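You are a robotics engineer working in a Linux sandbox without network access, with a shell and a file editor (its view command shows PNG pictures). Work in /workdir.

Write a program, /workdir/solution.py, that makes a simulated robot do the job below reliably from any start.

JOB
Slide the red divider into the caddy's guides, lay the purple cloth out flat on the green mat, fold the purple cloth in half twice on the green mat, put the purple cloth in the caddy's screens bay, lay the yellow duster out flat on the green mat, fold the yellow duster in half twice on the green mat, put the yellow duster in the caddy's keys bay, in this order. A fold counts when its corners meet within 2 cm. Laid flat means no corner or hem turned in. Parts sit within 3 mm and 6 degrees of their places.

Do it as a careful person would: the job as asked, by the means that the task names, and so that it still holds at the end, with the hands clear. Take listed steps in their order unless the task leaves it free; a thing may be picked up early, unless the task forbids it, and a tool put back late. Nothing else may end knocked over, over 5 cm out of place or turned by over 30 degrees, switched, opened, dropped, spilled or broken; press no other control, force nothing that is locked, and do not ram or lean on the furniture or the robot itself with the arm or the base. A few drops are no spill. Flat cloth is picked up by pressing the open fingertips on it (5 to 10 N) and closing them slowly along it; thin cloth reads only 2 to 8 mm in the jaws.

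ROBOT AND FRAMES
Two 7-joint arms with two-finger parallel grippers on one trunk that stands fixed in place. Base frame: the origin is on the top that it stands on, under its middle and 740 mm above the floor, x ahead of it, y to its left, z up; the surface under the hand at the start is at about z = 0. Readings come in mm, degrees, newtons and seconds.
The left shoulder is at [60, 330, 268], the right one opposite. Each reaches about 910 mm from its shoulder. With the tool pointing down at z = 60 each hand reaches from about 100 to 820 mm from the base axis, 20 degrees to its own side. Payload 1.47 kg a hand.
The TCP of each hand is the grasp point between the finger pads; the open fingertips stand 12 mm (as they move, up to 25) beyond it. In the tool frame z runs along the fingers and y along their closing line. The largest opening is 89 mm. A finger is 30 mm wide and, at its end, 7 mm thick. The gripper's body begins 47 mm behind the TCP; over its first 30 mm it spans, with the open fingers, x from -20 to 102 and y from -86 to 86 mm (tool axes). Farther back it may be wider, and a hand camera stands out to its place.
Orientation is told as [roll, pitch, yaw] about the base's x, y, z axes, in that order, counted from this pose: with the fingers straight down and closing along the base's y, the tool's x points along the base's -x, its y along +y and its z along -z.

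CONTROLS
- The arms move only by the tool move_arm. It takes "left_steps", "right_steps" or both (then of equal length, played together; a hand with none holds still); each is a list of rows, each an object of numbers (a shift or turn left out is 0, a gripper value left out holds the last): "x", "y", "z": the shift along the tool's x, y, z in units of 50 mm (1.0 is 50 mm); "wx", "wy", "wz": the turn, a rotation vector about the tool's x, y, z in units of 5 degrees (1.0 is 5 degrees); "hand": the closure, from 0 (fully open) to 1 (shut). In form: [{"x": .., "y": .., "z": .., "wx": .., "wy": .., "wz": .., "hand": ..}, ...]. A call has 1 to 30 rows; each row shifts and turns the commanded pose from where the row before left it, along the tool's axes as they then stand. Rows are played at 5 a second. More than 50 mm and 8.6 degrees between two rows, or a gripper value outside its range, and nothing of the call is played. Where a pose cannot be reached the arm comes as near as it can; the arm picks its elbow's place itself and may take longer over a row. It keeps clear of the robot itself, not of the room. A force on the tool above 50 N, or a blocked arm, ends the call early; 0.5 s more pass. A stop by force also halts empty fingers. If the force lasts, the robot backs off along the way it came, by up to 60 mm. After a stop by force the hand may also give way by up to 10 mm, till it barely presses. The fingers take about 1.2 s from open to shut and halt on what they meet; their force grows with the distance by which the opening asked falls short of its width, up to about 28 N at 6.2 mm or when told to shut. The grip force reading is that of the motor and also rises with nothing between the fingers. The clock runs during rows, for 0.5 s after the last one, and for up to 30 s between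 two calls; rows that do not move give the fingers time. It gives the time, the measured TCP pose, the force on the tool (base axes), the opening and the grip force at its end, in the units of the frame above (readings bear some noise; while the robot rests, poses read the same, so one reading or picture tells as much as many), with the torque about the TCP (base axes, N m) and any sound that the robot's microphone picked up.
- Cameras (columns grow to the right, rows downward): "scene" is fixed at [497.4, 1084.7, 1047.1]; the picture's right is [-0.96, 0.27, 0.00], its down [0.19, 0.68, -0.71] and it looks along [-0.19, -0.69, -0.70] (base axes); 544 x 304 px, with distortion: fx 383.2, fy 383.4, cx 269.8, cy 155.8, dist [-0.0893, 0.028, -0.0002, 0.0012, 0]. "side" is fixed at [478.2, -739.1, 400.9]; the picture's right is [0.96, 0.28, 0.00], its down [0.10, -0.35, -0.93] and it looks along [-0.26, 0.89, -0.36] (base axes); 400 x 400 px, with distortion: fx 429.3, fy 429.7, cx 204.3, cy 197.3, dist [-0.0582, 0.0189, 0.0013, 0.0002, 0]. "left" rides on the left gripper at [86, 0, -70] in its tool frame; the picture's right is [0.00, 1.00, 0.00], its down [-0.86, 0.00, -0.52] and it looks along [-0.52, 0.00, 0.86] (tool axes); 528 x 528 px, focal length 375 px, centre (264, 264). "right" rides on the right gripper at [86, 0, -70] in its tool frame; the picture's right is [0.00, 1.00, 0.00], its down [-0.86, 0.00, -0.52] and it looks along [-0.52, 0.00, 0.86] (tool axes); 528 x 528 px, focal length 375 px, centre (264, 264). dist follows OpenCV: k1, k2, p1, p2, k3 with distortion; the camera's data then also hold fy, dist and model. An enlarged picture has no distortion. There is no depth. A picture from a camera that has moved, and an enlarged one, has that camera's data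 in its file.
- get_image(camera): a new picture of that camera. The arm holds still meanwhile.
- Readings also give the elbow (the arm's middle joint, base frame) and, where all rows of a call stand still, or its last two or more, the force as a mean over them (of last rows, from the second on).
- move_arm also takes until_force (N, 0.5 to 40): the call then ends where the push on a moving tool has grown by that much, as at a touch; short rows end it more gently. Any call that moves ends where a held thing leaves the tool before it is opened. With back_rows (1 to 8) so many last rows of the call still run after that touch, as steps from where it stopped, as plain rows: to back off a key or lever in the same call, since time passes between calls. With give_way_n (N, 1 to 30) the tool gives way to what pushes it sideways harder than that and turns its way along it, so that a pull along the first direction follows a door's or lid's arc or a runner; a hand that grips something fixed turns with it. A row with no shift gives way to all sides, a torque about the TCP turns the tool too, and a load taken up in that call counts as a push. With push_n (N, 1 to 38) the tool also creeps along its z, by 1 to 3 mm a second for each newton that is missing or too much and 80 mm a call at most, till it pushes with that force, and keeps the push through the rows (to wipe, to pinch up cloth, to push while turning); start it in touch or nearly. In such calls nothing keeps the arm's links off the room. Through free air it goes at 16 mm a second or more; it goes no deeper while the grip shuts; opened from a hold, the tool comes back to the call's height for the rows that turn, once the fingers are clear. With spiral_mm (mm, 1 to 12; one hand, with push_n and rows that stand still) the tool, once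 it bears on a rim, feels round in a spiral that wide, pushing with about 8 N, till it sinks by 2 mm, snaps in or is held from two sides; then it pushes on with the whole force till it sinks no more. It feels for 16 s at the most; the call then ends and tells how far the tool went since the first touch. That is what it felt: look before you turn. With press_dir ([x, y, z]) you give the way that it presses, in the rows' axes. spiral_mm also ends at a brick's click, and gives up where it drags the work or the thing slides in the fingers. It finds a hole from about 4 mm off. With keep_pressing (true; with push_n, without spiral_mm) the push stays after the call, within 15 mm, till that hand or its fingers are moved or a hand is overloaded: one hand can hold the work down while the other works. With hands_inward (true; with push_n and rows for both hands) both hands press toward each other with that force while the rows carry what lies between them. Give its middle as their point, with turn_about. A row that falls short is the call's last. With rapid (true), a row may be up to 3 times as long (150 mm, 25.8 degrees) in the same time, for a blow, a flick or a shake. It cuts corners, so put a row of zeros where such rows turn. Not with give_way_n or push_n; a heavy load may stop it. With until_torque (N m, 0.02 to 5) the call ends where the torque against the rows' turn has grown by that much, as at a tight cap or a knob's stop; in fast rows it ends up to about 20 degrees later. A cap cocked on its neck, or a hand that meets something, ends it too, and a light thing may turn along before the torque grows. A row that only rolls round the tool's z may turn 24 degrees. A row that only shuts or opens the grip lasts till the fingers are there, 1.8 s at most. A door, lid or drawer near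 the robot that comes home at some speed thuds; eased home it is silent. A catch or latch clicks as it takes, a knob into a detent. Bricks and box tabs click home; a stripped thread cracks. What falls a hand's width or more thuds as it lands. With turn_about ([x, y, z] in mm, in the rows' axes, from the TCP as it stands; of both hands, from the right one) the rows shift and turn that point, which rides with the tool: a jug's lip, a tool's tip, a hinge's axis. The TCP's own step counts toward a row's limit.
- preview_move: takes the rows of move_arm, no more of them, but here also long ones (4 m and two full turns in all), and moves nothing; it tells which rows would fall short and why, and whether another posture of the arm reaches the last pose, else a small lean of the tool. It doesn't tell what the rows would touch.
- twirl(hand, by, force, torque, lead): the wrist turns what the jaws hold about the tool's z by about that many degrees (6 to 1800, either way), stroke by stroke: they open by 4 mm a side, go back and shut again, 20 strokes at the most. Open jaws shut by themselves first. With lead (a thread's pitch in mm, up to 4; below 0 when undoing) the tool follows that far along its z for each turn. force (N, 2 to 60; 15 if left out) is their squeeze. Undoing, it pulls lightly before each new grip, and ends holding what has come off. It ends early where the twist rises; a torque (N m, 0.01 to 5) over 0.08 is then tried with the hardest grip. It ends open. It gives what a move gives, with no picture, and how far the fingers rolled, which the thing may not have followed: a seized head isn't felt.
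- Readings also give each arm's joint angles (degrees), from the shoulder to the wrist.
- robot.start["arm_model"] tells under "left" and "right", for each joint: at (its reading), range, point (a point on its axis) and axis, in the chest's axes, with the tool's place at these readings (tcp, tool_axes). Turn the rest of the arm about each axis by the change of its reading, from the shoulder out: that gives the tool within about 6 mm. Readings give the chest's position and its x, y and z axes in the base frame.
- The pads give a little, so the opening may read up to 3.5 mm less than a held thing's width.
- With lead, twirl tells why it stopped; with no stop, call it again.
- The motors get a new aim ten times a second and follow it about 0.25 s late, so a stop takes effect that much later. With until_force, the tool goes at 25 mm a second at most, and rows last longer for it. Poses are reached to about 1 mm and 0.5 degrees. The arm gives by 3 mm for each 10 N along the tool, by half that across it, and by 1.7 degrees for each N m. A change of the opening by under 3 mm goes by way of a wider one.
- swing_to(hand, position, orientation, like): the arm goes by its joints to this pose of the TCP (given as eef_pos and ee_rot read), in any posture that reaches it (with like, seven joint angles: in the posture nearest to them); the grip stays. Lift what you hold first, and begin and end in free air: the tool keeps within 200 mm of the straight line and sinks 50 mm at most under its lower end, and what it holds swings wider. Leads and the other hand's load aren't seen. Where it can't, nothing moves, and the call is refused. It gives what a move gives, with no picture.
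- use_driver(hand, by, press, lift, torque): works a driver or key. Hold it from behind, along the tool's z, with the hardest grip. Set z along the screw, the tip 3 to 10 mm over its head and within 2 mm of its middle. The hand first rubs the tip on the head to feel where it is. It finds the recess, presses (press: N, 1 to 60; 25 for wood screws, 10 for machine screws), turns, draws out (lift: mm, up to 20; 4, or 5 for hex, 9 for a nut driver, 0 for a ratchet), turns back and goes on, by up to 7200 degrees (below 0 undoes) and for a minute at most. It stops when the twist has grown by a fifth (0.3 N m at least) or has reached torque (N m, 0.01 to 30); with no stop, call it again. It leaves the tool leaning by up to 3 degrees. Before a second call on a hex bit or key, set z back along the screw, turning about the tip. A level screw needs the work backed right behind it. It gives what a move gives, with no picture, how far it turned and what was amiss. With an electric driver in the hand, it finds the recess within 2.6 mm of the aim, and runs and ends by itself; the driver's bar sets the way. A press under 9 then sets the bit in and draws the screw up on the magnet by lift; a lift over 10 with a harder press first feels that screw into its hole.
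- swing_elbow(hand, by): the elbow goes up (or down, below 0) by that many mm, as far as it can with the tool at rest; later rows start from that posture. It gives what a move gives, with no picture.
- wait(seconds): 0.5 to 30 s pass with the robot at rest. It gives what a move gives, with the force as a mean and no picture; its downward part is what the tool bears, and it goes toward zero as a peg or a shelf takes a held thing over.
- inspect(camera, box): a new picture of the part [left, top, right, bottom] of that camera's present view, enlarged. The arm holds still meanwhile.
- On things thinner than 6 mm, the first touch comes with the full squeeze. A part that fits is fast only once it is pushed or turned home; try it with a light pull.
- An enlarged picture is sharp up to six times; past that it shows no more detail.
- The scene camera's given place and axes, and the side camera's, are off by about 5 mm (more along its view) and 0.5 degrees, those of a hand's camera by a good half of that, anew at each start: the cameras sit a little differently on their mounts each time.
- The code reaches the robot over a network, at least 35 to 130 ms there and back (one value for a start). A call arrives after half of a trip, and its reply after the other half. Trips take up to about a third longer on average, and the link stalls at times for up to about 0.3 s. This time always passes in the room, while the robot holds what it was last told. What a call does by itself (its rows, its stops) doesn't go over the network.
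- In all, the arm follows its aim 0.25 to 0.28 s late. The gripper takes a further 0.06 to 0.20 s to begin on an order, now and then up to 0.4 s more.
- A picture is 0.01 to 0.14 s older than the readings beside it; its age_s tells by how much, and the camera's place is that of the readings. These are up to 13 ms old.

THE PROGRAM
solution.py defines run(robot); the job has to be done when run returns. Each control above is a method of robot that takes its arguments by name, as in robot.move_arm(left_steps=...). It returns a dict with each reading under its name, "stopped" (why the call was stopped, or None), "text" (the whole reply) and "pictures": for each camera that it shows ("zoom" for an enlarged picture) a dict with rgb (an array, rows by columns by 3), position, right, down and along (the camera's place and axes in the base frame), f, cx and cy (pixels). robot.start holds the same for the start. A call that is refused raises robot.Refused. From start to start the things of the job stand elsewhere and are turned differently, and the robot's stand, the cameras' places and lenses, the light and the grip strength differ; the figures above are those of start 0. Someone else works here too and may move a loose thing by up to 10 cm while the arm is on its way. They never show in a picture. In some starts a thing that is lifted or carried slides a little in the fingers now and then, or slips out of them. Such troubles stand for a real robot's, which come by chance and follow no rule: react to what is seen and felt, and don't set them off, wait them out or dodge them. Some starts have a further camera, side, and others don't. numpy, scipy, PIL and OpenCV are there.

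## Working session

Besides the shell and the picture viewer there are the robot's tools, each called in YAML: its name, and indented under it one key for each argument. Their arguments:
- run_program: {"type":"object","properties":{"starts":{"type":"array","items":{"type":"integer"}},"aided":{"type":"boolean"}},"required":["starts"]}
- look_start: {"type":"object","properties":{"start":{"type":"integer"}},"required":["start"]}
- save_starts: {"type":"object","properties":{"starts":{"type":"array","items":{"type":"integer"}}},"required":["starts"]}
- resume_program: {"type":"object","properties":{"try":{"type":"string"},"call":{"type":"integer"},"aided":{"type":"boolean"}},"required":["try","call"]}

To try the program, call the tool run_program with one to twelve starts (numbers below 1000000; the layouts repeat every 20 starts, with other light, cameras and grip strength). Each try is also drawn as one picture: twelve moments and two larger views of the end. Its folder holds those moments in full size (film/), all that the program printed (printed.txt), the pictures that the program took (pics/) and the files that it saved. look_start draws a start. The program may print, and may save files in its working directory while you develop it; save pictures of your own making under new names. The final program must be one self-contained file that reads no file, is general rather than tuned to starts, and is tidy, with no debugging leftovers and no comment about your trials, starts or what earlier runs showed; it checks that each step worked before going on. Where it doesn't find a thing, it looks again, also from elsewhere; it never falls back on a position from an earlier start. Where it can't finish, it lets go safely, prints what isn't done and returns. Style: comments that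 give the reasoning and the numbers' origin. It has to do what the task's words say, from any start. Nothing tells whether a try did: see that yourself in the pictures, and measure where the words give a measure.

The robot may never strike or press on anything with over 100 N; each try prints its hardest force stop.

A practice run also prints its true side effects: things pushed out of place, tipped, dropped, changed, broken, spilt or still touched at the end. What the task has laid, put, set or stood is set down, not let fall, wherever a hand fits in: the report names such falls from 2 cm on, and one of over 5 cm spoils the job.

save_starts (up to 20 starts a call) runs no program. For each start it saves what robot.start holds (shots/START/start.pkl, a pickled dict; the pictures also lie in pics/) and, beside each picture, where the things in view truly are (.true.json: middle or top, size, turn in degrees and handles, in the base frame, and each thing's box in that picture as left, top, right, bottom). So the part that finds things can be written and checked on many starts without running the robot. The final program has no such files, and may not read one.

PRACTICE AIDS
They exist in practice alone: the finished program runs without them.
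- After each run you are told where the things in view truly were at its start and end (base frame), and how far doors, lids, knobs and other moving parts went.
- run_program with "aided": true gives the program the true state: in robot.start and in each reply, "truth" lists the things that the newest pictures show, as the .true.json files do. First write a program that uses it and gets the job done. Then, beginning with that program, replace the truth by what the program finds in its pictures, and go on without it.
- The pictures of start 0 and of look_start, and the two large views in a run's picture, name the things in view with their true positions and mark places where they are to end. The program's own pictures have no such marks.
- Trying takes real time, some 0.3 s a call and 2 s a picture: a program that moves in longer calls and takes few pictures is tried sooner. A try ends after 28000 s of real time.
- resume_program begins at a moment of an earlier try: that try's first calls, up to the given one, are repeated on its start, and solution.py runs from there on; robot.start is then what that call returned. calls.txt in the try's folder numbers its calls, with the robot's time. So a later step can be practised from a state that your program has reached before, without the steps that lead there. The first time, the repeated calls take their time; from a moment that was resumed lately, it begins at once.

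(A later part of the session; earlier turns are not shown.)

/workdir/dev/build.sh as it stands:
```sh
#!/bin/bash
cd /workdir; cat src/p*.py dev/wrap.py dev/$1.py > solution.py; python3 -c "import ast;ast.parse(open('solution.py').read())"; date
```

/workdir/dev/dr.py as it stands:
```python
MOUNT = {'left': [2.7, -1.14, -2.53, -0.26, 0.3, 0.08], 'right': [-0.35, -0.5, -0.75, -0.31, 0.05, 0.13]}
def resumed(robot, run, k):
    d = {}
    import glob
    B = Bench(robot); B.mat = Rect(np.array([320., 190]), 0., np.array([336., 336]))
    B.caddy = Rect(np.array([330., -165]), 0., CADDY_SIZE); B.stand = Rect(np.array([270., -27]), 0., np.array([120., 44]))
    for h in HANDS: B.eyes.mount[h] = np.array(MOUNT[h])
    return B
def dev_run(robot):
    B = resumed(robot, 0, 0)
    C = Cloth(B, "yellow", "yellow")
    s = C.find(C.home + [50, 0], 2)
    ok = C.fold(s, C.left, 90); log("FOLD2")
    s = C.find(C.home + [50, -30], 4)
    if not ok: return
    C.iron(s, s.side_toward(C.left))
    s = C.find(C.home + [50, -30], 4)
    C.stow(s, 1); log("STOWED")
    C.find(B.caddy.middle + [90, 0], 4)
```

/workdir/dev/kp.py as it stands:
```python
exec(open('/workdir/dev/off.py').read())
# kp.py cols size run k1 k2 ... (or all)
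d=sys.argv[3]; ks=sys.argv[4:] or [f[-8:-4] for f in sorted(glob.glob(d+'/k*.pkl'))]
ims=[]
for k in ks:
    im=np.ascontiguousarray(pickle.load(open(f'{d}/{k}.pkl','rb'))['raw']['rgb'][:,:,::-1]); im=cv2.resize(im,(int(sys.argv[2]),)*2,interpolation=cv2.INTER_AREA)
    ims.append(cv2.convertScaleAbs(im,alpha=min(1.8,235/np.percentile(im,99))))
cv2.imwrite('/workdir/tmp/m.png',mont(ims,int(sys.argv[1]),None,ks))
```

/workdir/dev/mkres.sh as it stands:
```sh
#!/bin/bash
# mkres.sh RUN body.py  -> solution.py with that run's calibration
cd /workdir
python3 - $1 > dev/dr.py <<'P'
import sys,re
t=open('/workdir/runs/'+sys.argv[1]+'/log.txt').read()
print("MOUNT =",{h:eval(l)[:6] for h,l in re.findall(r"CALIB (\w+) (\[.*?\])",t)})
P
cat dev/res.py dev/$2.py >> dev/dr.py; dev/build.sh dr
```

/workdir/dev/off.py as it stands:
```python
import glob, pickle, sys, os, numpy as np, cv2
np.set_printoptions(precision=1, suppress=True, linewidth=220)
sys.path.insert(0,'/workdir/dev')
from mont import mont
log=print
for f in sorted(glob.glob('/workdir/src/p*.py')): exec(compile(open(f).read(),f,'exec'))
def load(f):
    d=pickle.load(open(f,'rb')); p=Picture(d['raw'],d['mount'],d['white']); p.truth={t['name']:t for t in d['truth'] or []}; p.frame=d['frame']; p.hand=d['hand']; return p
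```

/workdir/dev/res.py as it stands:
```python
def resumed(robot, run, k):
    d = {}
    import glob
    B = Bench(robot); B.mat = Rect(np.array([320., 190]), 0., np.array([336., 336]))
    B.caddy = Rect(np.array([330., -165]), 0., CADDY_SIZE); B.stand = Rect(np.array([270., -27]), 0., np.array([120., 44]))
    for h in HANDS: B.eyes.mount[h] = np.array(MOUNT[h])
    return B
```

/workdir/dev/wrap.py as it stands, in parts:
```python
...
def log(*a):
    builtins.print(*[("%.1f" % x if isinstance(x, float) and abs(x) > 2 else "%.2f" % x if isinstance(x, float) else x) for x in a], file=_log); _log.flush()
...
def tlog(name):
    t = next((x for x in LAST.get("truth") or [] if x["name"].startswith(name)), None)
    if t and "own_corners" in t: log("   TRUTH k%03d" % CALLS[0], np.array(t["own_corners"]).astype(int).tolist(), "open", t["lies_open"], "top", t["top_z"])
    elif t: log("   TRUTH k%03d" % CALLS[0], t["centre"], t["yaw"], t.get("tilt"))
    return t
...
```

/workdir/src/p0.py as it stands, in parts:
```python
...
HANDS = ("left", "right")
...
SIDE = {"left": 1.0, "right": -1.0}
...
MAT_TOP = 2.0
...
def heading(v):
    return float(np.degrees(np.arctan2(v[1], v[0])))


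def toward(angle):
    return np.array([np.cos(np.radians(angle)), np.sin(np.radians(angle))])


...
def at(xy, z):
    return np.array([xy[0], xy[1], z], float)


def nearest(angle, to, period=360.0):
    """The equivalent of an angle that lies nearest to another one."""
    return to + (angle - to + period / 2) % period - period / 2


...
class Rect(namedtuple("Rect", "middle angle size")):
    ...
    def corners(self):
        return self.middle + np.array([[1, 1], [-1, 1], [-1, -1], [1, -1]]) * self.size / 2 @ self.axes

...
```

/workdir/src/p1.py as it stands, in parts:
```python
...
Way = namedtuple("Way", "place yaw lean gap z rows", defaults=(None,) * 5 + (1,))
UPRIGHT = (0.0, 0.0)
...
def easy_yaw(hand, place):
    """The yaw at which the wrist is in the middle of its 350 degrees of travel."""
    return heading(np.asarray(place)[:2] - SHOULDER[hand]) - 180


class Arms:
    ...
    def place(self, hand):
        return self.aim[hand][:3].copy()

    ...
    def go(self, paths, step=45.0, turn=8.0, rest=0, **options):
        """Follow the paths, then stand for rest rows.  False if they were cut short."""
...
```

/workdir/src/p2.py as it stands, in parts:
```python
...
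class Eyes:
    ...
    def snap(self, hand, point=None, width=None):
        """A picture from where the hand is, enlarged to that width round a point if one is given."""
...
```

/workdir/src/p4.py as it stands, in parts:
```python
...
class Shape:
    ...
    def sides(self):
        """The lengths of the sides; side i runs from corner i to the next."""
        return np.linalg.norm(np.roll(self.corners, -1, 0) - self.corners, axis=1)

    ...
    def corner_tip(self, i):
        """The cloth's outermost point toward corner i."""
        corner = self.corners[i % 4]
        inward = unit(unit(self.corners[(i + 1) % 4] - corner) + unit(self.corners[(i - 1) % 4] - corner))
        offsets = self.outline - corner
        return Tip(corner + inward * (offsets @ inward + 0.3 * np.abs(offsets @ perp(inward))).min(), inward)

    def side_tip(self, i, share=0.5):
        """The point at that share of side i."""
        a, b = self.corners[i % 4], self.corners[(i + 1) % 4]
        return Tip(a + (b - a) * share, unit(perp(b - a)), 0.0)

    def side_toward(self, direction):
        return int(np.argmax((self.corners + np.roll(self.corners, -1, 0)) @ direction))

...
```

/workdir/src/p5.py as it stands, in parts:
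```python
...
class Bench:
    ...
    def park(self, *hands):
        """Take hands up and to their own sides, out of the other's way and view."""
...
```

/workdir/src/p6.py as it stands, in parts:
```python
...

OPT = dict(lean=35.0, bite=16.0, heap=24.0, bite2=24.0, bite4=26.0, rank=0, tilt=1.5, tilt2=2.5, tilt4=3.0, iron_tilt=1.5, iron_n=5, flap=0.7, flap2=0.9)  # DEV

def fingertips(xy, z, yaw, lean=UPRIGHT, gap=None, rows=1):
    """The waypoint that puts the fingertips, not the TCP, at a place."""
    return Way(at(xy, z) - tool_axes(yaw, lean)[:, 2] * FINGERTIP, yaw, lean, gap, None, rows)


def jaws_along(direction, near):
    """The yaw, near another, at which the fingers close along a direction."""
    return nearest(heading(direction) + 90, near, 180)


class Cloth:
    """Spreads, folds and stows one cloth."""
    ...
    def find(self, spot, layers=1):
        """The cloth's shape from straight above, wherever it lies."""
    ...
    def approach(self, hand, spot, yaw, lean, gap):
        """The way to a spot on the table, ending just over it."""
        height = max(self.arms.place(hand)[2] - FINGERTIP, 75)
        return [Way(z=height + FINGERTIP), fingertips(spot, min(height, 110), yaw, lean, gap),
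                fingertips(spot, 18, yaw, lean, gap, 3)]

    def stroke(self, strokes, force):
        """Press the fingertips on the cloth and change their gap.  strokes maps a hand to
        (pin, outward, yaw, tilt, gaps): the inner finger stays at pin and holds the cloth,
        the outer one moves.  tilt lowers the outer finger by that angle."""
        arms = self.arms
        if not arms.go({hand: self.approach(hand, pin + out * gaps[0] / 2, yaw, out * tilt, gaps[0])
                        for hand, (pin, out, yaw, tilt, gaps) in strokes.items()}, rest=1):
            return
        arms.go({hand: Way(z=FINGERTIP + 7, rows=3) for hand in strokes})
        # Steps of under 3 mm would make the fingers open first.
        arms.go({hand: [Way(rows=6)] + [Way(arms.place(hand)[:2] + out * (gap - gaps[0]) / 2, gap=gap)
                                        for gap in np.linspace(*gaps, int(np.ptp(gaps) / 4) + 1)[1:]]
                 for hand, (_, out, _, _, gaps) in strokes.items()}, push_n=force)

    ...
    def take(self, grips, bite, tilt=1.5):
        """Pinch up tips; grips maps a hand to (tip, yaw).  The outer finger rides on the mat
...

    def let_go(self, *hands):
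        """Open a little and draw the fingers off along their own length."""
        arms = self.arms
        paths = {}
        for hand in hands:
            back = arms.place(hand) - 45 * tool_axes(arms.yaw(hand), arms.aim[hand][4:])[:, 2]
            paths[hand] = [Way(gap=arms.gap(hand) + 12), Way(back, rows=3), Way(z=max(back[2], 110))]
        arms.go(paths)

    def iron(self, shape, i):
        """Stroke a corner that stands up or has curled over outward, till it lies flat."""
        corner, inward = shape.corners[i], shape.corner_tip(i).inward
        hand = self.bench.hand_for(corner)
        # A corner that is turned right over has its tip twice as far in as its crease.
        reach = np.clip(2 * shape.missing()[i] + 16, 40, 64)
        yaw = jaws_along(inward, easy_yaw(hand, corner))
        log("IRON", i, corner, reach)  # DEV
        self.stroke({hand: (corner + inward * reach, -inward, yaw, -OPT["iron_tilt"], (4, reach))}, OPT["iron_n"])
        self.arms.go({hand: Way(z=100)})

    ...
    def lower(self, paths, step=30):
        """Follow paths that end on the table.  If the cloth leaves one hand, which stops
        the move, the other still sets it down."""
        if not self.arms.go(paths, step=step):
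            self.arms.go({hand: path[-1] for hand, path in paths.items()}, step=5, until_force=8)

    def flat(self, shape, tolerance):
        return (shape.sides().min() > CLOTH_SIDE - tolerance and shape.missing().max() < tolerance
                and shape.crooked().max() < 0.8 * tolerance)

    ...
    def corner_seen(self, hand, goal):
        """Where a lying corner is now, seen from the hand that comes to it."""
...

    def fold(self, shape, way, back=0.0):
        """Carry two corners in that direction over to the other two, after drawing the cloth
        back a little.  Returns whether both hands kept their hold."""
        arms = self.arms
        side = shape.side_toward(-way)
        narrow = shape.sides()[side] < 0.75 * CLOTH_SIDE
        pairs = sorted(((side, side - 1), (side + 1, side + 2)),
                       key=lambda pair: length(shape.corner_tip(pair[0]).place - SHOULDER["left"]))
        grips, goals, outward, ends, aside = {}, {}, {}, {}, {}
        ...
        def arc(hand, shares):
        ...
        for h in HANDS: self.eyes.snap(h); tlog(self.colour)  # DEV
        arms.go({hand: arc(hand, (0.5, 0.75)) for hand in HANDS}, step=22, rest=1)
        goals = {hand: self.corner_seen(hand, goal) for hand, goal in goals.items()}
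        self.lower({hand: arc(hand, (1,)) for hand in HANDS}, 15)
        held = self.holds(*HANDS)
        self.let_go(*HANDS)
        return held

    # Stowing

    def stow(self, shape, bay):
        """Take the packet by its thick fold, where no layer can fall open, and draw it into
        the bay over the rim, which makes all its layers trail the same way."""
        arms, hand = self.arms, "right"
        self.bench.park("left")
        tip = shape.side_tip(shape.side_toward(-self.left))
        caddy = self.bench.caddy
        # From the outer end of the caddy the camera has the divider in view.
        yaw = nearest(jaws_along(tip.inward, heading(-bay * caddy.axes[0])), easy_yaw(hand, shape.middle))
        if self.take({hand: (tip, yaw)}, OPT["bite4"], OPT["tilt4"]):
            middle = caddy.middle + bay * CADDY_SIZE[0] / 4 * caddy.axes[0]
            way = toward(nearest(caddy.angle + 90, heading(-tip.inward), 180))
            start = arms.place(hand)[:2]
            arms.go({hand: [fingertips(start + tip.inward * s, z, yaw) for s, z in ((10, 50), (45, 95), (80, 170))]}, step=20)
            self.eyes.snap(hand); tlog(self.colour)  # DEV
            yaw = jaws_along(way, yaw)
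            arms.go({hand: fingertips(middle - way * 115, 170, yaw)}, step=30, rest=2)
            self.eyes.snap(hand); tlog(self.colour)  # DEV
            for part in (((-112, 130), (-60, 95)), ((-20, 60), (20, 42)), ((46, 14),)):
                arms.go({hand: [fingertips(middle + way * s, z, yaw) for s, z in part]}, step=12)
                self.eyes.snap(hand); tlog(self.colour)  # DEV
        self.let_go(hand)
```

View /workdir/tmp/m.png

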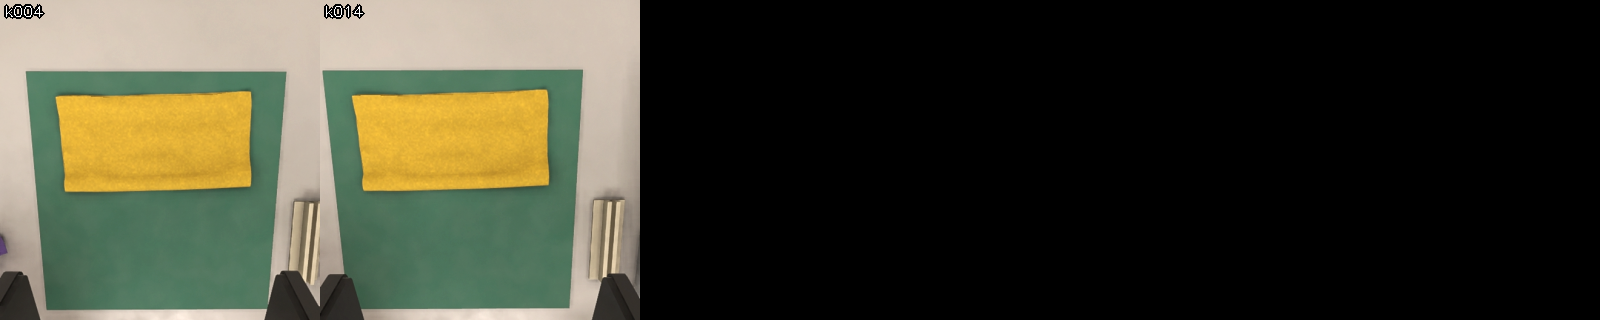

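```bash
cd /workdir && grep -E "mv#([5-9]) " runs/021_start18/log.txt | cut -c1-330; grep -o "short.*" runs/021_start18/printed.txt | head; cat runs/014_start16/log.txt
```

```text
  mv#5 28 t=381.0 T=5 l [ 348.4   94.6  180.1 -319.2   -4.1   -1.5] e[ -4.7  26.8 137.1] F[-0.3  1.  -0.4] o32.4 r [ 433.8   35.7  156.4 -174.4    0.4   -2.1] e[-15.6 -38.3 113.4] F[0.  0.  1.1] o31.5  
  mv#6 2 t=382.1 T=6 l [ 348.2   94.8  187.8 -319.2   -4.2   -1.4] e[-0.2  0.2  0.7] F[0.2 0.2 0. ] o0.0 r [ 433.1   35.9  163.6 -174.4    0.2   -2.2] e[-0.7  0.2  0.2] F[-0.4  1.   0.1] o0.0  
  mv#7 5 t=384.1 T=7 l [ 344.5   92.8  232.8 -319.2   -4.2   -1.4] e[-0.6 -0.6  0.8] F[ 0.5  0.1 -0.6] o12.0 r [ 432.8   34.5  208.1 -174.4    0.2   -2.2] e[-1.3  0.4 -0.3] F[ 0.2  0.2 -0.1] o11.7  
  mv#8 11 t=386.3 T=8 l [ 353.6   81.7  156.4 -348.3   -0.2   -0.8] e[  0.5   9.9 113.4] F[ 4.3 18.4 -3.3] o40.1 r [ 448.5   65.7  146.6 -178.    -0.2   -4.5] e[ -0.9 -12.3 103.6] F[ -4.1 -17.8   5.7] o40.1  
  mv#9 2 t=387.3 T=9 l [ 353.2   81.6  163.9 -348.4   -0.2   -0.6] e[-0.4 -0.1  0.5] F[ 3.  18.1 -4.2] o0.1 r [ 448.2   66.6  154.2 -177.8   -0.3   -4.8] e[-0.3  0.9  0.6] F[ -2.4 -16.6   2.1] o0.0  
sym [225. 223.] [225. 113.] [(0, True)]
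sym [225. 216.] [225. 120.] [(0, True)]
sym [225. 208.] [225. 128.] [(0, True)]
sym end [450. 216.] [450. 120.] [(0, True)]
f1 start [245.  52.] [443.  52.] [(0, True)]
f1 end [245. 215.] [443. 215.] [(0, True)]
f1 end lean [245. 215.] [443. 215.] [(0, True)]
f1 end nodrag [245. 280.] [443. 280.] [(0, True)]
f1 start b [245.  52.] [443.  52.] [(0, True)]
f1 end b [245. 215.] [443. 215.] [(0, True)]
x start [350.  52.] [446.  52.] [(0, True)]
x end [350. 215.] [446. 215.] [(0, True)]
END real 12.8
```

```bash
cd /workdir && python3 - <<'E'
s=open('src/p6.py').read()
old=s[s.index('    def fold(self'):s.index('    # Stowing')]
new='''    def arc(self, start, end, yaws, leans, shares):
        """Waypoints of a fold.  The arc stays inside the half circle round the crease, so that
        the half that is carried hangs slack and does not pull at the half that lies."""
        return [fingertips(start + (end - start) * f, MAT_TOP + np.interp(f, (0, 0.25, 0.5, 0.75, 1), (8, 62, 92, 62, 11)),
                           np.interp(f, (0, 1), yaws), leans[f > 0.5] * abs(2 * f - 1)) for f in shares]

    def first_fold(self, shape):
        """Both hands carry the near corners over to the far ones."""
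        arms = self.arms
        near = shape.side_toward(-self.ahead)
        back = -self.ahead * max(0, (shape.middle - self.bench.mat.middle) @ self.ahead - 12)
        grips, goals, yaws = {}, {}, {}
        for hand, start, goal in (("left", near, near - 1), ("right", near + 1, near + 2)):
            tip, goal = shape.corner_tip(start), shape.corner_tip(goal)
            # With the cameras on the outer sides, the carried half does not hide the far corners.
            easy = easy_yaw(hand, goal.place)
            middle = nearest(heading(-SIDE[hand] * self.left), easy)
            yaws[hand] = jaws_along(tip.inward, middle), np.clip(jaws_along(goal.inward, middle), easy - 160, easy + 160)
            grips[hand], goals[hand] = (tip, yaws[hand][0]), goal._replace(place=goal.place + back)
        if not self.take(grips, OPT["bite"], OPT["tilt"]):
            self.let_go(*HANDS)
            return
        starts = {hand: arms.place(hand)[:2] + back for hand in HANDS}

        def arcs(*shares):
            # Leaning ahead keeps the wrists off the arms' feet; leaning outward lays the corners flat.
            return {hand: self.arc(starts[hand], goal.place + goal.inward * OPT["flap"] * self.bite[hand], yaws[hand],
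                                   (10 * self.ahead, -goal.inward * OPT["lean"]), shares) for hand, goal in goals.items()}

        arms.go(arcs(0), step=10)  # back to the middle of the mat
        arms.go(arcs(0.25, 0.5, 0.75), step=22, rest=1)
        goals = {hand: self.corner_seen(hand, goal) for hand, goal in goals.items()}
        self.lower(arcs(1), 15)
        self.let_go(*HANDS)

    def second_fold(self, shape):
        """The left hand carries the strip's right end over to its left end.  Two hands have no
        room there; it holds nearer to the loose corners, since the creased side is the stiffer."""
        arms, hand = self.arms, "left"
        self.bench.park("right")
        side = shape.side_toward(-self.left)
        tip, goal = shape.side_tip(side, OPT["share"]), shape.side_tip(side + 2, 1 - OPT["share"])
        yaw = jaws_along(tip.inward, easy_yaw(hand, shape.middle))
        if self.take({hand: (tip, yaw)}, OPT["bite2"], OPT["tilt2"]):
            course = (arms.place(hand)[:2], goal.place + goal.inward * OPT["flap2"] * self.bite[hand],
                      (yaw, jaws_along(goal.inward, yaw)), (np.zeros(2), -goal.inward * OPT["lean"]))
            arms.go({hand: self.arc(*course, (0.25,))}, step=22, rest=1)
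            self.eyes.snap(hand); tlog(self.colour)  # DEV
            self.lower({hand: self.arc(*course, (0.5, 0.75, 1))}, 18)
            self.eyes.snap(hand); tlog(self.colour)  # DEV
        self.let_go(hand)

'''
s=s.replace(old,new).replace("flap2=0.9","flap2=0.9, share=0.65")
open('src/p6.py','w').write(s)
E
cat > dev/d4.py <<'E'
def dev_run(robot):
    B = resumed(robot, 0, 0)
    C = Cloth(B, "yellow", "yellow")
    s = C.find(C.home + [50, 0], 2)
    C.second_fold(s); log("FOLD2")
    s = C.find(C.home + [50, 60], 4)
    if s.cover > 0.4: return
    i = s.side_toward(C.left)
    C.iron(s, i); C.iron(s, (i + 1) % 4)
    s = C.find(C.home + [50, 60], 4)
    C.stow(s, 1); log("STOWED")
    C.find(B.caddy.middle + [90, 0], 4)
E
dev/mkres.sh 013_start18 d4
```

```text
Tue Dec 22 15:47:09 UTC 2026
```

resume_program:
  try: "019_start18"
  call: 191
  aided: true

```text
start 18: the program ran to its end; ended at 447 s after 43 calls; force stops 0; side effects: none; picture: runs/022_start18/film.png
truly, at the start (base frame, mm): red divider middle [259.0, -27.0, 34.0], turned 0.0 degrees; purple cloth middle [249.0, 497.0, 20.0], its own corners [[263.0, 506.0, 1.0], [242.0, 410.0, 1.0], [243.0, 420.0, 2.0], [193.0, 580.0, 1.0]], 21% lying open; green mat top [320.0, 190.0, 2.0], turned 90.0 degrees; caddy's screens bay top [240.0, -165.0, 4.0], turned -90.0 degrees; yellow duster middle [456.0, 494.0, 20.0], its own corners [[497.0, 484.0, 1.0], [463.0, 382.0, 1.0], [393.0, 466.0, 38.0], [493.0, 584.0, 1.0]], 28% lying open; caddy's keys bay top [420.0, -165.0, 4.0], turned -90.0 degrees; divider stand middle [259.0, -27.0, 11.0], turned 0.0 degrees; cleaning caddy middle [330.0, -165.0, 23.0], turned -90.0 degrees
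truly, at the end (base frame, mm): red divider middle [331.0, -165.0, 33.0], turned 90.0 degrees; purple cloth middle [249.0, 497.0, 20.0], its own corners [[263.0, 506.0, 1.0], [242.0, 410.0, 1.0], [243.0, 420.0, 2.0], [193.0, 580.0, 1.0]], 21% lying open; green mat top [320.0, 190.0, 2.0], turned 90.0 degrees; caddy's screens bay top [240.0, -165.0, 4.0], turned -90.0 degrees; yellow duster middle [415.0, -111.0, 23.0], its own corners [[328.0, 5.0, 1.0], [499.0, -109.0, 25.0], [507.0, -223.0, 5.0], [430.0, -28.0, 1.0]], 40% lying open; caddy's keys bay top [420.0, -165.0, 4.0], turned -90.0 degrees; cleaning caddy middle [330.0, -165.0, 23.0], turned -90.0 degrees; divider stand middle [259.0, -27.0, 11.0], turned 0.0 degrees; lead plug middle [260.0, -408.0, 7.0], turned 0.0 degrees; lead plug middle [296.0, -428.0, 7.0], turned 0.0 degrees; lead plug middle [188.0, -398.0, 7.0], turned 0.0 degrees
```

```bash
cd /workdir; grep -v "mv#" runs/022_start18/log.txt | cut -c1-200; python3 dev/kp.py 5 320 runs/022_start18
```

```text
   TRUTH k004 [[457, 320, 11], [458, 318, 10], [462, 66, 3], [464, 68, 10]] open 0.50 top 16.0
SHAPE k004 cover 0.51 corners [[331, 317], [338, 61], [464, 67], [458, 322]] sides [256.  126.4 254.6 126.8] missing [1.8 2.5 0.9 0.3] crooked [0.9 2.1 1.5 1.8]
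TAKE 24.0 {'left': 2.0}
   TRUTH k010 [[457, 317, 12], [458, 315, 12], [462, 65, 3], [454, 124, 68]] open 0.47 top 77.0
   TRUTH k012 [[458, 320, 10], [459, 318, 9], [494, 174, 3], [450, 287, 24]] open 0.30 top 37.0
FOLD2
   TRUTH k015 [[457, 320, 11], [458, 318, 10], [496, 175, 3], [448, 312, 23]] open 0.31 top 33.0
SHAPE k015 cover 0.31 corners [[331, 317], [337, 144], [494, 150], [488, 323]] sides [173.5 157.2 173.5 157.2] missing [ 3.5 48.7 17.3 29.5] crooked [28.1 40.8 30.5 10.3]
IRON 3 [487.7 322.9] 64.0
IRON 0 [330.6 317.1] 40.0
   TRUTH k025 [[457, 320, 9], [458, 318, 9], [496, 175, 3], [459, 319, 10]] open 0.32 top 32.0
SHAPE k025 cover 0.31 corners [[331, 317], [337, 144], [494, 149], [489, 323]] sides [173.7 157.4 173.7 157.4] missing [ 2.5 48.7 17.8 28.3] crooked [27.9 40.6 30.9  9.5]
TAKE 26.0 {'right': 1.8}
   TRUTH k032 [[456, 249, 3], [448, 258, 26], [481, 235, 113], [456, 246, 3]] open 0.12 top 181.0
   TRUTH k034 [[368, 107, 3], [462, -58, 28], [496, -74, 120], [470, 69, 5]] open 0.23 top 182.0
   TRUTH k036 [[363, 105, 11], [454, -48, 6], [475, -120, 34], [454, 70, 6]] open 0.30 top 107.0
   TRUTH k038 [[337, 40, 3], [489, -77, 60], [502, -198, 5], [437, 15, 5]] open 0.40 top 60.0
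   TRUTH k040 [[328, 5, 1], [498, -108, 24], [506, -223, 5], [430, -28, 1]] open 0.38 top 60.0
STOWED
   TRUTH k043 [[328, 5, 1], [499, -109, 25], [507, -223, 5], [430, -28, 1]] open 0.40 top 59.0
SHAPE k043 cover 0.40 corners [[304, -11], [419, -261], [552, -200], [437, 50]] sides [275.1 146.  275.1 146. ] missing [16.9 38.2 47.7 81.7] crooked [23.1 30.1 54.8 69.7]
END real 115.0
```

View /workdir/tmp/m.png

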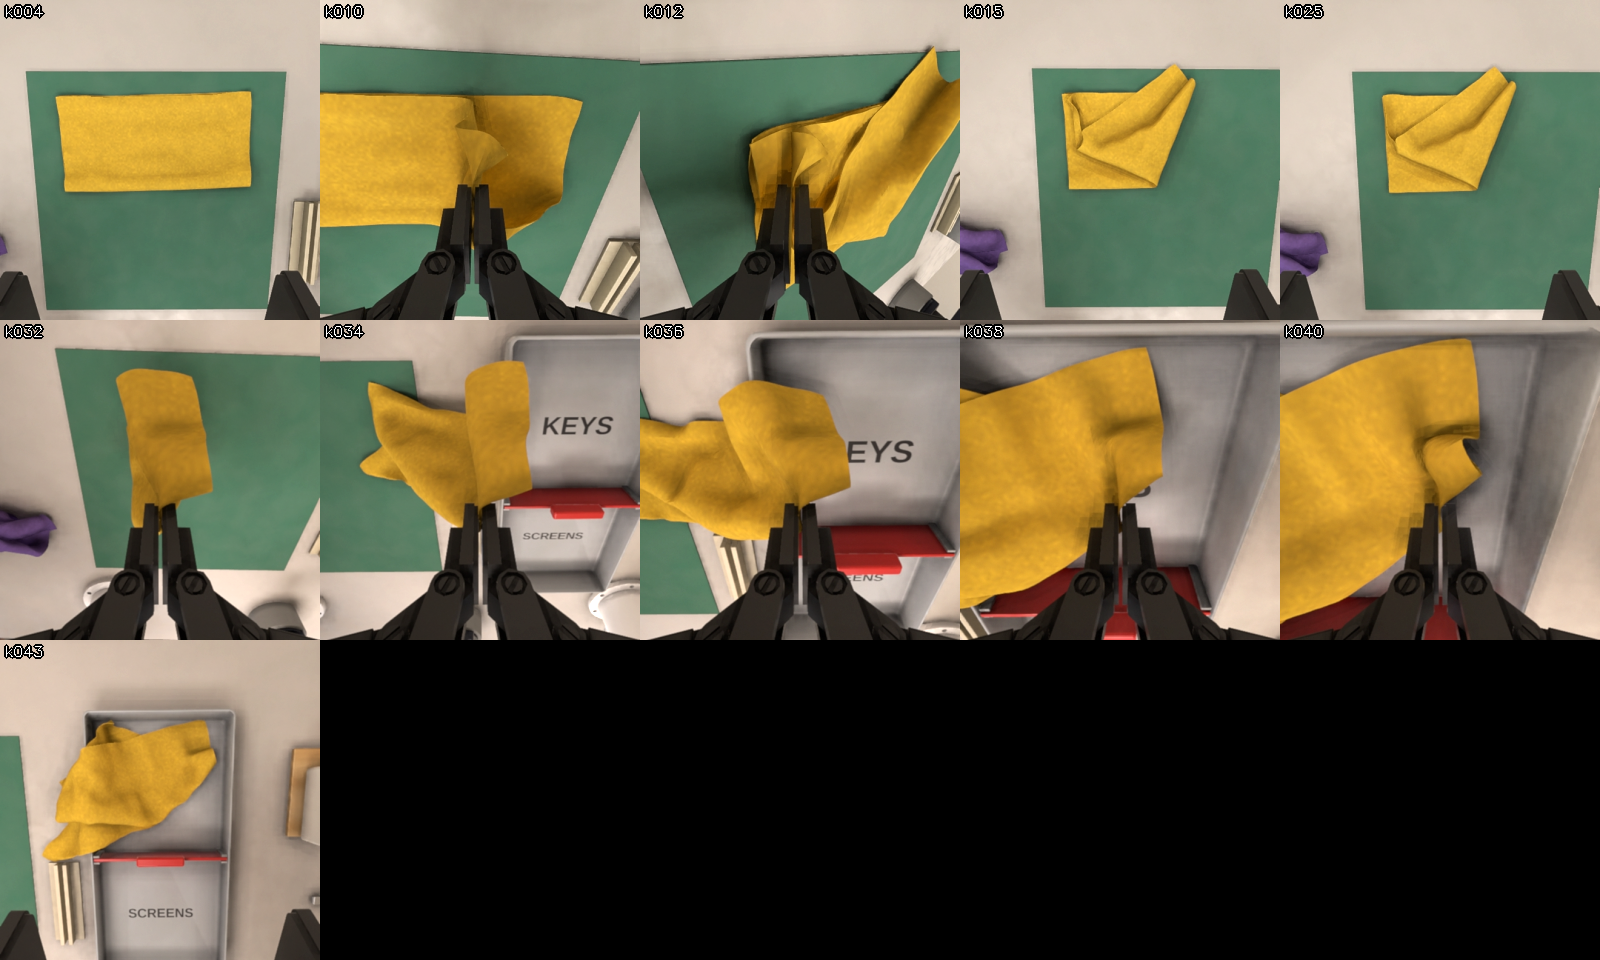

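```bash
cd /workdir && grep -E "mv#([5-8]) " runs/022_start18/log.txt | cut -c1-330
cat > dev/d4.py <<'E'
def dev_run(robot):
    B = resumed(robot, 0, 0); A, E = B.arms, B.eyes
    C = Cloth(B, "yellow", "yellow"); h = "left"
    for gap in (30, 4):
        A.go({h: C.approach(h, np.array([280., 190]), -90, UPRIGHT, gap)}); A.go({h: Way(z=30)})
        for f in (4, 10, 20): A.go({h: Way(rows=8)}, push_n=f)
    E.snap(h, A.place(h) - (0, 0, 22), 40)
    for (p, n, bite, tilt, F) in (((462, 130), (-1, 0), 24, 1, 20), ((460, 250), (-1, 0), 40, 1.5, 10), ((430, 66), (0, 1), 36, 1, 20), ((461, 190), (-1, 0), 30, 2.5, 20)):
        p, n = np.array(p, float), np.array(n, float); log("TEST", p, bite, tilt, F)
        yaw = jaws_along(n, -130)
        C.stroke({h: (p + n * bite, -n, yaw, tilt, (bite + 8, bite - 12))}, F)
        E.snap(h, A.place(h) - (0, 0, 22) - 25 * np.r_[toward(yaw), 0], 110)
        A.go({h: [Way(A.place(h)[:2] + n * (bite - 12 - g) / 2, gap=g) for g in np.linspace(bite - 12, 0, 4)[1:]]}, push_n=8)
        A.go({h: Way(A.place(h) + np.r_[n * 15, 30], gap=0)}, step=10, rest=1)
        E.snap(h, A.place(h) - (0, 0, 40), 160)
        A.go({h: Way(A.place(h) - np.r_[n * 15, 26])}, step=10)
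        C.let_go(h)
E
dev/mkres.sh 013_start18 d4
```

```text
  mv#5 11 t=378.8 T=3 l [ 420.    70.7   42.9 -177.1    0.2   -2.3] e[ 0.1 -1.1 -0.1] F[-0.3  0.2 -0.3] o32.4  
  mv#6 3 t=380.1 T=4 l [ 420.8   70.8   31.6 -177.1    0.2   -2.3] e[ 0.9 -1.  -0.4] F[-1.4 -0.9 -0.4] o32.4  
  mv#7 14 t=383.5 T=11 l [ 420.8   83.4   28.  -177.3   -0.3   -1.9] e[ 1.7 -4.4 -4. ] F[ 0.5 -4.3  6.9] o2.0 {'push_n': 9} 
  mv#8 2 t=384.6 T=13 l [ 419.4   87.4   30.5 -177.3    0.2   -2.1] e[ 0.3 -0.4 -4.5] F[0.  0.  0.6] o2.0  
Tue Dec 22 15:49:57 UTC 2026
```

resume_program:
  try: "019_start18"
  call: 191

```text
start 18: the program ran to its end; ended at 452 s after 49 calls; force stops 0; side effects: none; picture: runs/023_start18/film.png
truly, at the start (base frame, mm): red divider middle [259.0, -27.0, 34.0], turned 0.0 degrees; purple cloth middle [249.0, 497.0, 20.0], its own corners [[263.0, 506.0, 1.0], [242.0, 410.0, 1.0], [243.0, 420.0, 2.0], [193.0, 580.0, 1.0]], 21% lying open; green mat top [320.0, 190.0, 2.0], turned 90.0 degrees; caddy's screens bay top [240.0, -165.0, 4.0], turned -90.0 degrees; yellow duster middle [456.0, 494.0, 20.0], its own corners [[497.0, 484.0, 1.0], [463.0, 382.0, 1.0], [393.0, 466.0, 38.0], [493.0, 584.0, 1.0]], 28% lying open; caddy's keys bay top [420.0, -165.0, 4.0], turned -90.0 degrees; divider stand middle [259.0, -27.0, 11.0], turned 0.0 degrees; cleaning caddy middle [330.0, -165.0, 23.0], turned -90.0 degrees
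truly, at the end (base frame, mm): red divider middle [331.0, -165.0, 33.0], turned 90.0 degrees; purple cloth middle [249.0, 497.0, 20.0], its own corners [[263.0, 506.0, 1.0], [242.0, 410.0, 1.0], [243.0, 420.0, 2.0], [193.0, 580.0, 1.0]], 21% lying open; green mat top [320.0, 190.0, 2.0], turned 90.0 degrees; caddy's screens bay top [240.0, -165.0, 4.0], turned -90.0 degrees; yellow duster middle [399.0, 195.0, 7.0], its own corners [[456.0, 312.0, 8.0], [455.0, 309.0, 8.0], [464.0, 93.0, 14.0], [465.0, 92.0, 18.0]], 44% lying open; caddy's keys bay top [420.0, -165.0, 4.0], turned -90.0 degrees; cleaning caddy middle [330.0, -165.0, 23.0], turned -90.0 degrees; divider stand middle [259.0, -27.0, 11.0], turned 0.0 degrees; lead plug middle [260.0, -408.0, 7.0], turned 0.0 degrees; lead plug middle [296.0, -428.0, 7.0], turned 0.0 degrees; lead plug middle [188.0, -398.0, 7.0], turned 0.0 degrees; lead plug middle [224.0, -448.0, 7.0], turned 0.0 degrees
```

```bash
cd /workdir; grep -E "TEST|push_n|EXC|Error" runs/023_start18/log.txt | cut -c1-200; python3 dev/kp.py 5 320 runs/023_start18
```

```text
  mv#5 8 t=381.5 T=4 l [280.6 189.3  27.1 -89.9  -0.    0.1] e[ 0.6 -0.7 -2.9] F[-0.9  0.3  3. ] o29.7 {'push_n': 4} 
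  mv#6 8 t=383.7 T=5 l [281.  189.3  26.9 -89.9   0.1   0. ] e[ 1.  -0.7 -0.2] F[-3.1  2.  10.2] o29.8 {'push_n': 10} 
  mv#7 8 t=386.0 T=6 l [281.1 189.6  27.  -89.9   0.3   0.1] e[ 1.1 -0.4  0.1] F[-5.   4.  19.5] o30.9 {'push_n': 20} 
  mv#10 8 t=390.1 T=9 l [279.3 189.8  27.  -89.9  -0.1   0.2] e[-1.7  0.4 -3. ] F[ 0.  -0.3  3.4] o29.7 {'push_n': 4} 
  mv#11 8 t=392.4 T=10 l [279.5 189.7  26.9 -89.9  -0.    0.1] e[-1.5  0.3 -0.1] F[-1.3  1.5 10.1] o29.7 {'push_n': 10} 
  mv#12 8 t=394.6 T=11 l [279.9 189.6  26.8 -89.9   0.3   0. ] e[-1.1  0.2 -0.1] F[-4.2  4.  20.1] o31.0 {'push_n': 20} 
TEST [462. 130.] 24 1 20
  mv#16 11 t=402.0 T=18 l [443.9 129.4  28.3 -90.1   1.5   0.1] e[ 1.8 -1.  -3.7] F[-3.4  0.9 17.3] o12.0 {'push_n': 20} 
  mv#18 3 t=403.4 T=22 l [438.6 130.   28.2 -90.    0.8   0. ] e[ 2.5 -0.4 -0.1] F[2.8 0.3 6.3] o5.1 {'push_n': 8} 
TEST [460. 250.] 40 1.50 10
  mv#25 11 t=415.2 T=39 l [437.8 249.7  27.7 -90.2   1.7  -0.1] e[ 3.1 -0.3 -4.3] F[-0.9  1.  11.9] o28.0 {'push_n': 10} 
  mv#27 3 t=416.8 T=44 l [424.3 249.5  28.  -90.1   1.2  -0.2] e[ 3.6 -0.5  0.3] F[1.7 0.4 6.6] o2.9 {'push_n': 8} 
TEST [430.  66.] 36 1 20
  mv#34 11 t=430.8 T=68 l [ 431.    86.3   27.8 -180.    -0.5   -1.5] e[ 1.  -3.3 -4.2] F[-3.7  2.3 19.6] o23.8 {'push_n': 20} 
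  mv#36 3 t=432.2 T=72 l [ 431.6   98.2   28.2 -180.2   -0.3   -0.8] e[ 1.6 -3.4  0.4] F[ 0.7 -4.   6.6] o3.5 {'push_n': 8} 
TEST [461. 190.] 30 2.5 20
  mv#43 11 t=445.7 T=94 l [446.2 188.9  27.8 -90.    2.1   0. ] e[ 5.1 -1.1 -4.2] F[ 1.8  3.9 17.2] o18.5 {'push_n': 20} 
  mv#45 3 t=447.1 T=98 l [435.4 188.9  28.  -90.    1.9   0.1] e[ 3.3 -1.1  0.2] F[ 3.9 -1.   5.2] o3.8 {'push_n': 8} 
```

View /workdir/tmp/m.png

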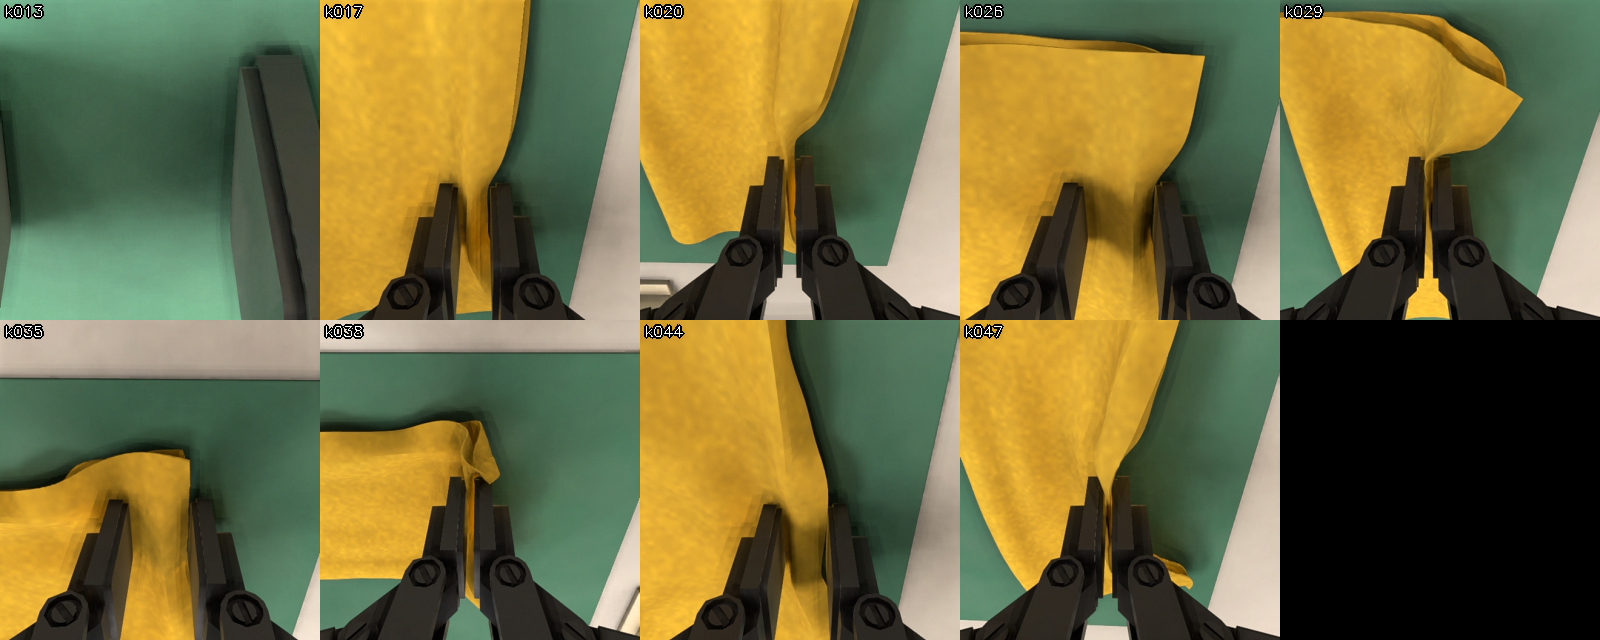

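```bash
cd /workdir && python3 - <<'E'
s=open('src/p6.py').read()
old=s[s.index('    def stroke(self'):s.index('    def let_go')]
new='''    def stroke(self, strokes, forces):
        """Press the fingertips on the cloth and take their gap through some stages, each with its
        force.  strokes maps a hand to (pin, outward, yaw, tilt, gaps): the inner finger stays at
        pin and holds the cloth, the outer one moves.  tilt lowers the outer finger by that angle."""
        arms = self.arms
        if not arms.go({hand: self.approach(hand, pin + out * gaps[0] / 2, yaw, out * tilt, gaps[0])
                        for hand, (pin, out, yaw, tilt, gaps) in strokes.items()}, rest=1):
            return
        arms.go({hand: fingertips(pin + out * gaps[0] / 2, 7, yaw, out * tilt, rows=3)
                 for hand, (pin, out, yaw, tilt, gaps) in strokes.items()})
        for stage, force in enumerate(forces):
            paths = {}
            for hand, (_, out, _, _, gaps) in strokes.items():
                first, last = gaps[stage:stage + 2]
                # Steps of under 3 mm would make the fingers open first.
                paths[hand] = [Way(rows=1 if stage else 6)] + [
                    Way(arms.place(hand)[:2] + out * (gap - first) / 2, gap=gap)
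                    for gap in np.linspace(first, last, int(abs(last - first) / 4) + 1)[1:]]
            arms.go(paths, push_n=force)

    def holds(self, *hands, least=0.7):
        """One layer reads 1.2 mm or more, empty jaws 0.5 mm or less, the caddy's wall over 12."""
        return all(least < self.arms.gap(hand) < 12 for hand in hands)

    def take(self, grips, bite, least=0.7):
        """Pinch up tips; grips maps a hand to (tip, yaw).  The outer finger rides on the mat
        and pushes the edge, with all its layers, into a loop between the pads.  The cloth
        keeps the creases of that, so the bite is no deeper than it need be."""
        arms = self.arms
        for depth in (bite, bite + 7, bite + 14):
            self.stroke({hand: (tip.place + tip.inward * depth, -tip.inward, yaw, OPT["tilt"], (depth + 8, depth / 2, 0))
                         for hand, (tip, yaw) in grips.items()}, (OPT["force"], 6))
            arms.go({hand: Way(arms.place(hand) + at(5 * tip.inward, 12), gap=0) for hand, (tip, _) in grips.items()}, step=7, rest=1)
            self.bite.update(dict.fromkeys(grips, depth))
            log("TAKE", depth, {h: arms.gap(h) for h in grips})  # DEV
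            grips = {hand: grip for hand, grip in grips.items() if not self.holds(hand, least=least)}
            if not grips:
                return True
            self.let_go(*grips)
        return False

'''
s=s.replace(old,new).replace('(4, reach))}, OPT["iron_n"])','(4, reach))}, [OPT["iron_n"]])')
s=s.replace('OPT["bite"], OPT["tilt"])','OPT["bite"])').replace('OPT["bite2"], OPT["tilt2"])','OPT["bite2"], 2.5)').replace('OPT["bite4"], OPT["tilt4"])','OPT["bite4"], 2.5)')
s=s.replace("tilt2=2.5, tilt4=3.0","force=16").replace("bite2=24.0","bite2=30.0")
open('src/p6.py','w').write(s)
E
cat > dev/d4.py <<'E'
def dev_run(robot):
    B = resumed(robot, 0, 0)
    C = Cloth(B, "yellow", "yellow")
    s = C.find(C.home + [50, 0], 2)
    C.second_fold(s); log("FOLD2")
    s = C.find(C.home + [50, 60], 4)
    if s.sides().max() > 145: return
    i = s.side_toward(C.left)
    C.iron(s, i); C.iron(s, (i + 1) % 4)
    s = C.find(C.home + [50, 60], 4)
    C.stow(s, 1); log("STOWED")
    C.find(B.caddy.middle + [90, 0], 4)
E
dev/mkres.sh 013_start18 d4
```

```text
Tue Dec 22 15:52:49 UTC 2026
```

resume_program:
  try: "019_start18"
  call: 191
  aided: true

```text
start 18: the program ran to its end; ended at 483 s after 63 calls; force stops 0; side effects: none; picture: runs/024_start18/film.png
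truly, at the start (base frame, mm): red divider middle [259.0, -27.0, 34.0], turned 0.0 degrees; purple cloth middle [249.0, 497.0, 20.0], its own corners [[263.0, 506.0, 1.0], [242.0, 410.0, 1.0], [243.0, 420.0, 2.0], [193.0, 580.0, 1.0]], 21% lying open; green mat top [320.0, 190.0, 2.0], turned 90.0 degrees; caddy's screens bay top [240.0, -165.0, 4.0], turned -90.0 degrees; yellow duster middle [456.0, 494.0, 20.0], its own corners [[497.0, 484.0, 1.0], [463.0, 382.0, 1.0], [393.0, 466.0, 38.0], [493.0, 584.0, 1.0]], 28% lying open; caddy's keys bay top [420.0, -165.0, 4.0], turned -90.0 degrees; divider stand middle [259.0, -27.0, 11.0], turned 0.0 degrees; cleaning caddy middle [330.0, -165.0, 23.0], turned -90.0 degrees
truly, at the end (base frame, mm): red divider middle [331.0, -165.0, 33.0], turned 90.0 degrees; purple cloth middle [249.0, 497.0, 20.0], its own corners [[263.0, 506.0, 1.0], [242.0, 410.0, 1.0], [243.0, 420.0, 2.0], [193.0, 580.0, 1.0]], 21% lying open; green mat top [320.0, 190.0, 2.0], turned 90.0 degrees; caddy's screens bay top [240.0, -165.0, 4.0], turned -90.0 degrees; yellow duster middle [422.0, -173.0, 8.0], its own corners [[478.0, -105.0, 18.0], [476.0, -109.0, 15.0], [486.0, -136.0, 19.0], [445.0, -114.0, 15.0]], 26% lying open; caddy's keys bay top [420.0, -165.0, 4.0], turned -90.0 degrees; cleaning caddy middle [330.0, -165.0, 23.0], turned -90.0 degrees; divider stand middle [259.0, -27.0, 11.0], turned 0.0 degrees; lead plug middle [260.0, -408.0, 7.0], turned 0.0 degrees; lead plug middle [296.0, -428.0, 7.0], turned 0.0 degrees; lead plug middle [188.0, -398.0, 7.0], turned 0.0 degrees
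```

```bash
cd /workdir; grep -v "mv#" runs/024_start18/log.txt | cut -c1-200; python3 dev/kp.py 5 320 runs/024_start18
```

```text
   TRUTH k004 [[457, 320, 11], [458, 318, 10], [462, 66, 3], [464, 68, 10]] open 0.50 top 16.0
SHAPE k004 cover 0.51 corners [[331, 317], [338, 61], [464, 67], [458, 322]] sides [256.  126.4 254.6 126.8] missing [1.8 2.5 0.9 0.3] crooked [0.9 2.1 1.5 1.8]
TAKE 30.0 {'left': 1.9}
TAKE 37.0 {'left': 2.3}
TAKE 44.0 {'left': 2.9}
   TRUTH k023 [[469, 313, 8], [456, 316, 13], [454, 146, 65], [437, 143, 75]] open 0.36 top 97.0
   TRUTH k025 [[469, 316, 7], [457, 317, 12], [450, 273, 21], [433, 280, 31]] open 0.26 top 54.0
FOLD2
   TRUTH k028 [[470, 315, 8], [457, 317, 11], [454, 295, 21], [438, 313, 23]] open 0.26 top 36.0
SHAPE k028 cover 0.26 corners [[470, 320], [343, 317], [340, 189], [467, 192]] sides [127.  128.6 127.4 128.4] missing [4.7 1.3 4.6 4.3] crooked [1.1 0.8 0.8 3.9]
IRON 0 [469.8 320. ] 40.0
IRON 1 [342.8 317.2] 40.0
   TRUTH k038 [[467, 316, 11], [456, 317, 12], [454, 296, 21], [434, 315, 9]] open 0.25 top 21.0
SHAPE k038 cover 0.26 corners [[331, 196], [460, 192], [468, 318], [342, 323]] sides [129.1 126.  127.  127.6] missing [4.4 1.7 2.1 2.5] crooked [0.5 2.4 2.2 2.4]
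TAKE 26.0 {'right': 2.4}
TAKE 33.0 {'right': 2.7}
   TRUTH k052 [[449, 289, 14], [449, 290, 24], [463, 298, 48], [420, 290, 25]] open 0.08 top 155.0
   TRUTH k054 [[469, -52, 51], [469, -51, 62], [483, -41, 86], [440, -51, 62]] open 0.08 top 192.0
   TRUTH k056 [[471, -49, 1], [470, -59, 5], [483, -56, 26], [440, -62, 4]] open 0.14 top 119.0
   TRUTH k058 [[476, -91, 18], [475, -95, 16], [484, -123, 19], [443, -100, 15]] open 0.20 top 66.0
   TRUTH k060 [[478, -105, 18], [476, -109, 16], [486, -137, 19], [445, -114, 15]] open 0.22 top 40.0
STOWED
   TRUTH k063 [[478, -105, 18], [476, -109, 15], [486, -136, 19], [445, -114, 15]] open 0.26 top 25.0
SHAPE k063 cover 0.26 corners [[353, -113], [363, -234], [487, -239], [489, -102]] sides [120.5 124.4 136.4 136.8] missing [ 1.5  3.5  3.9 10.8] crooked [1.  2.8 8.8 0.6]
END real 196.0
```

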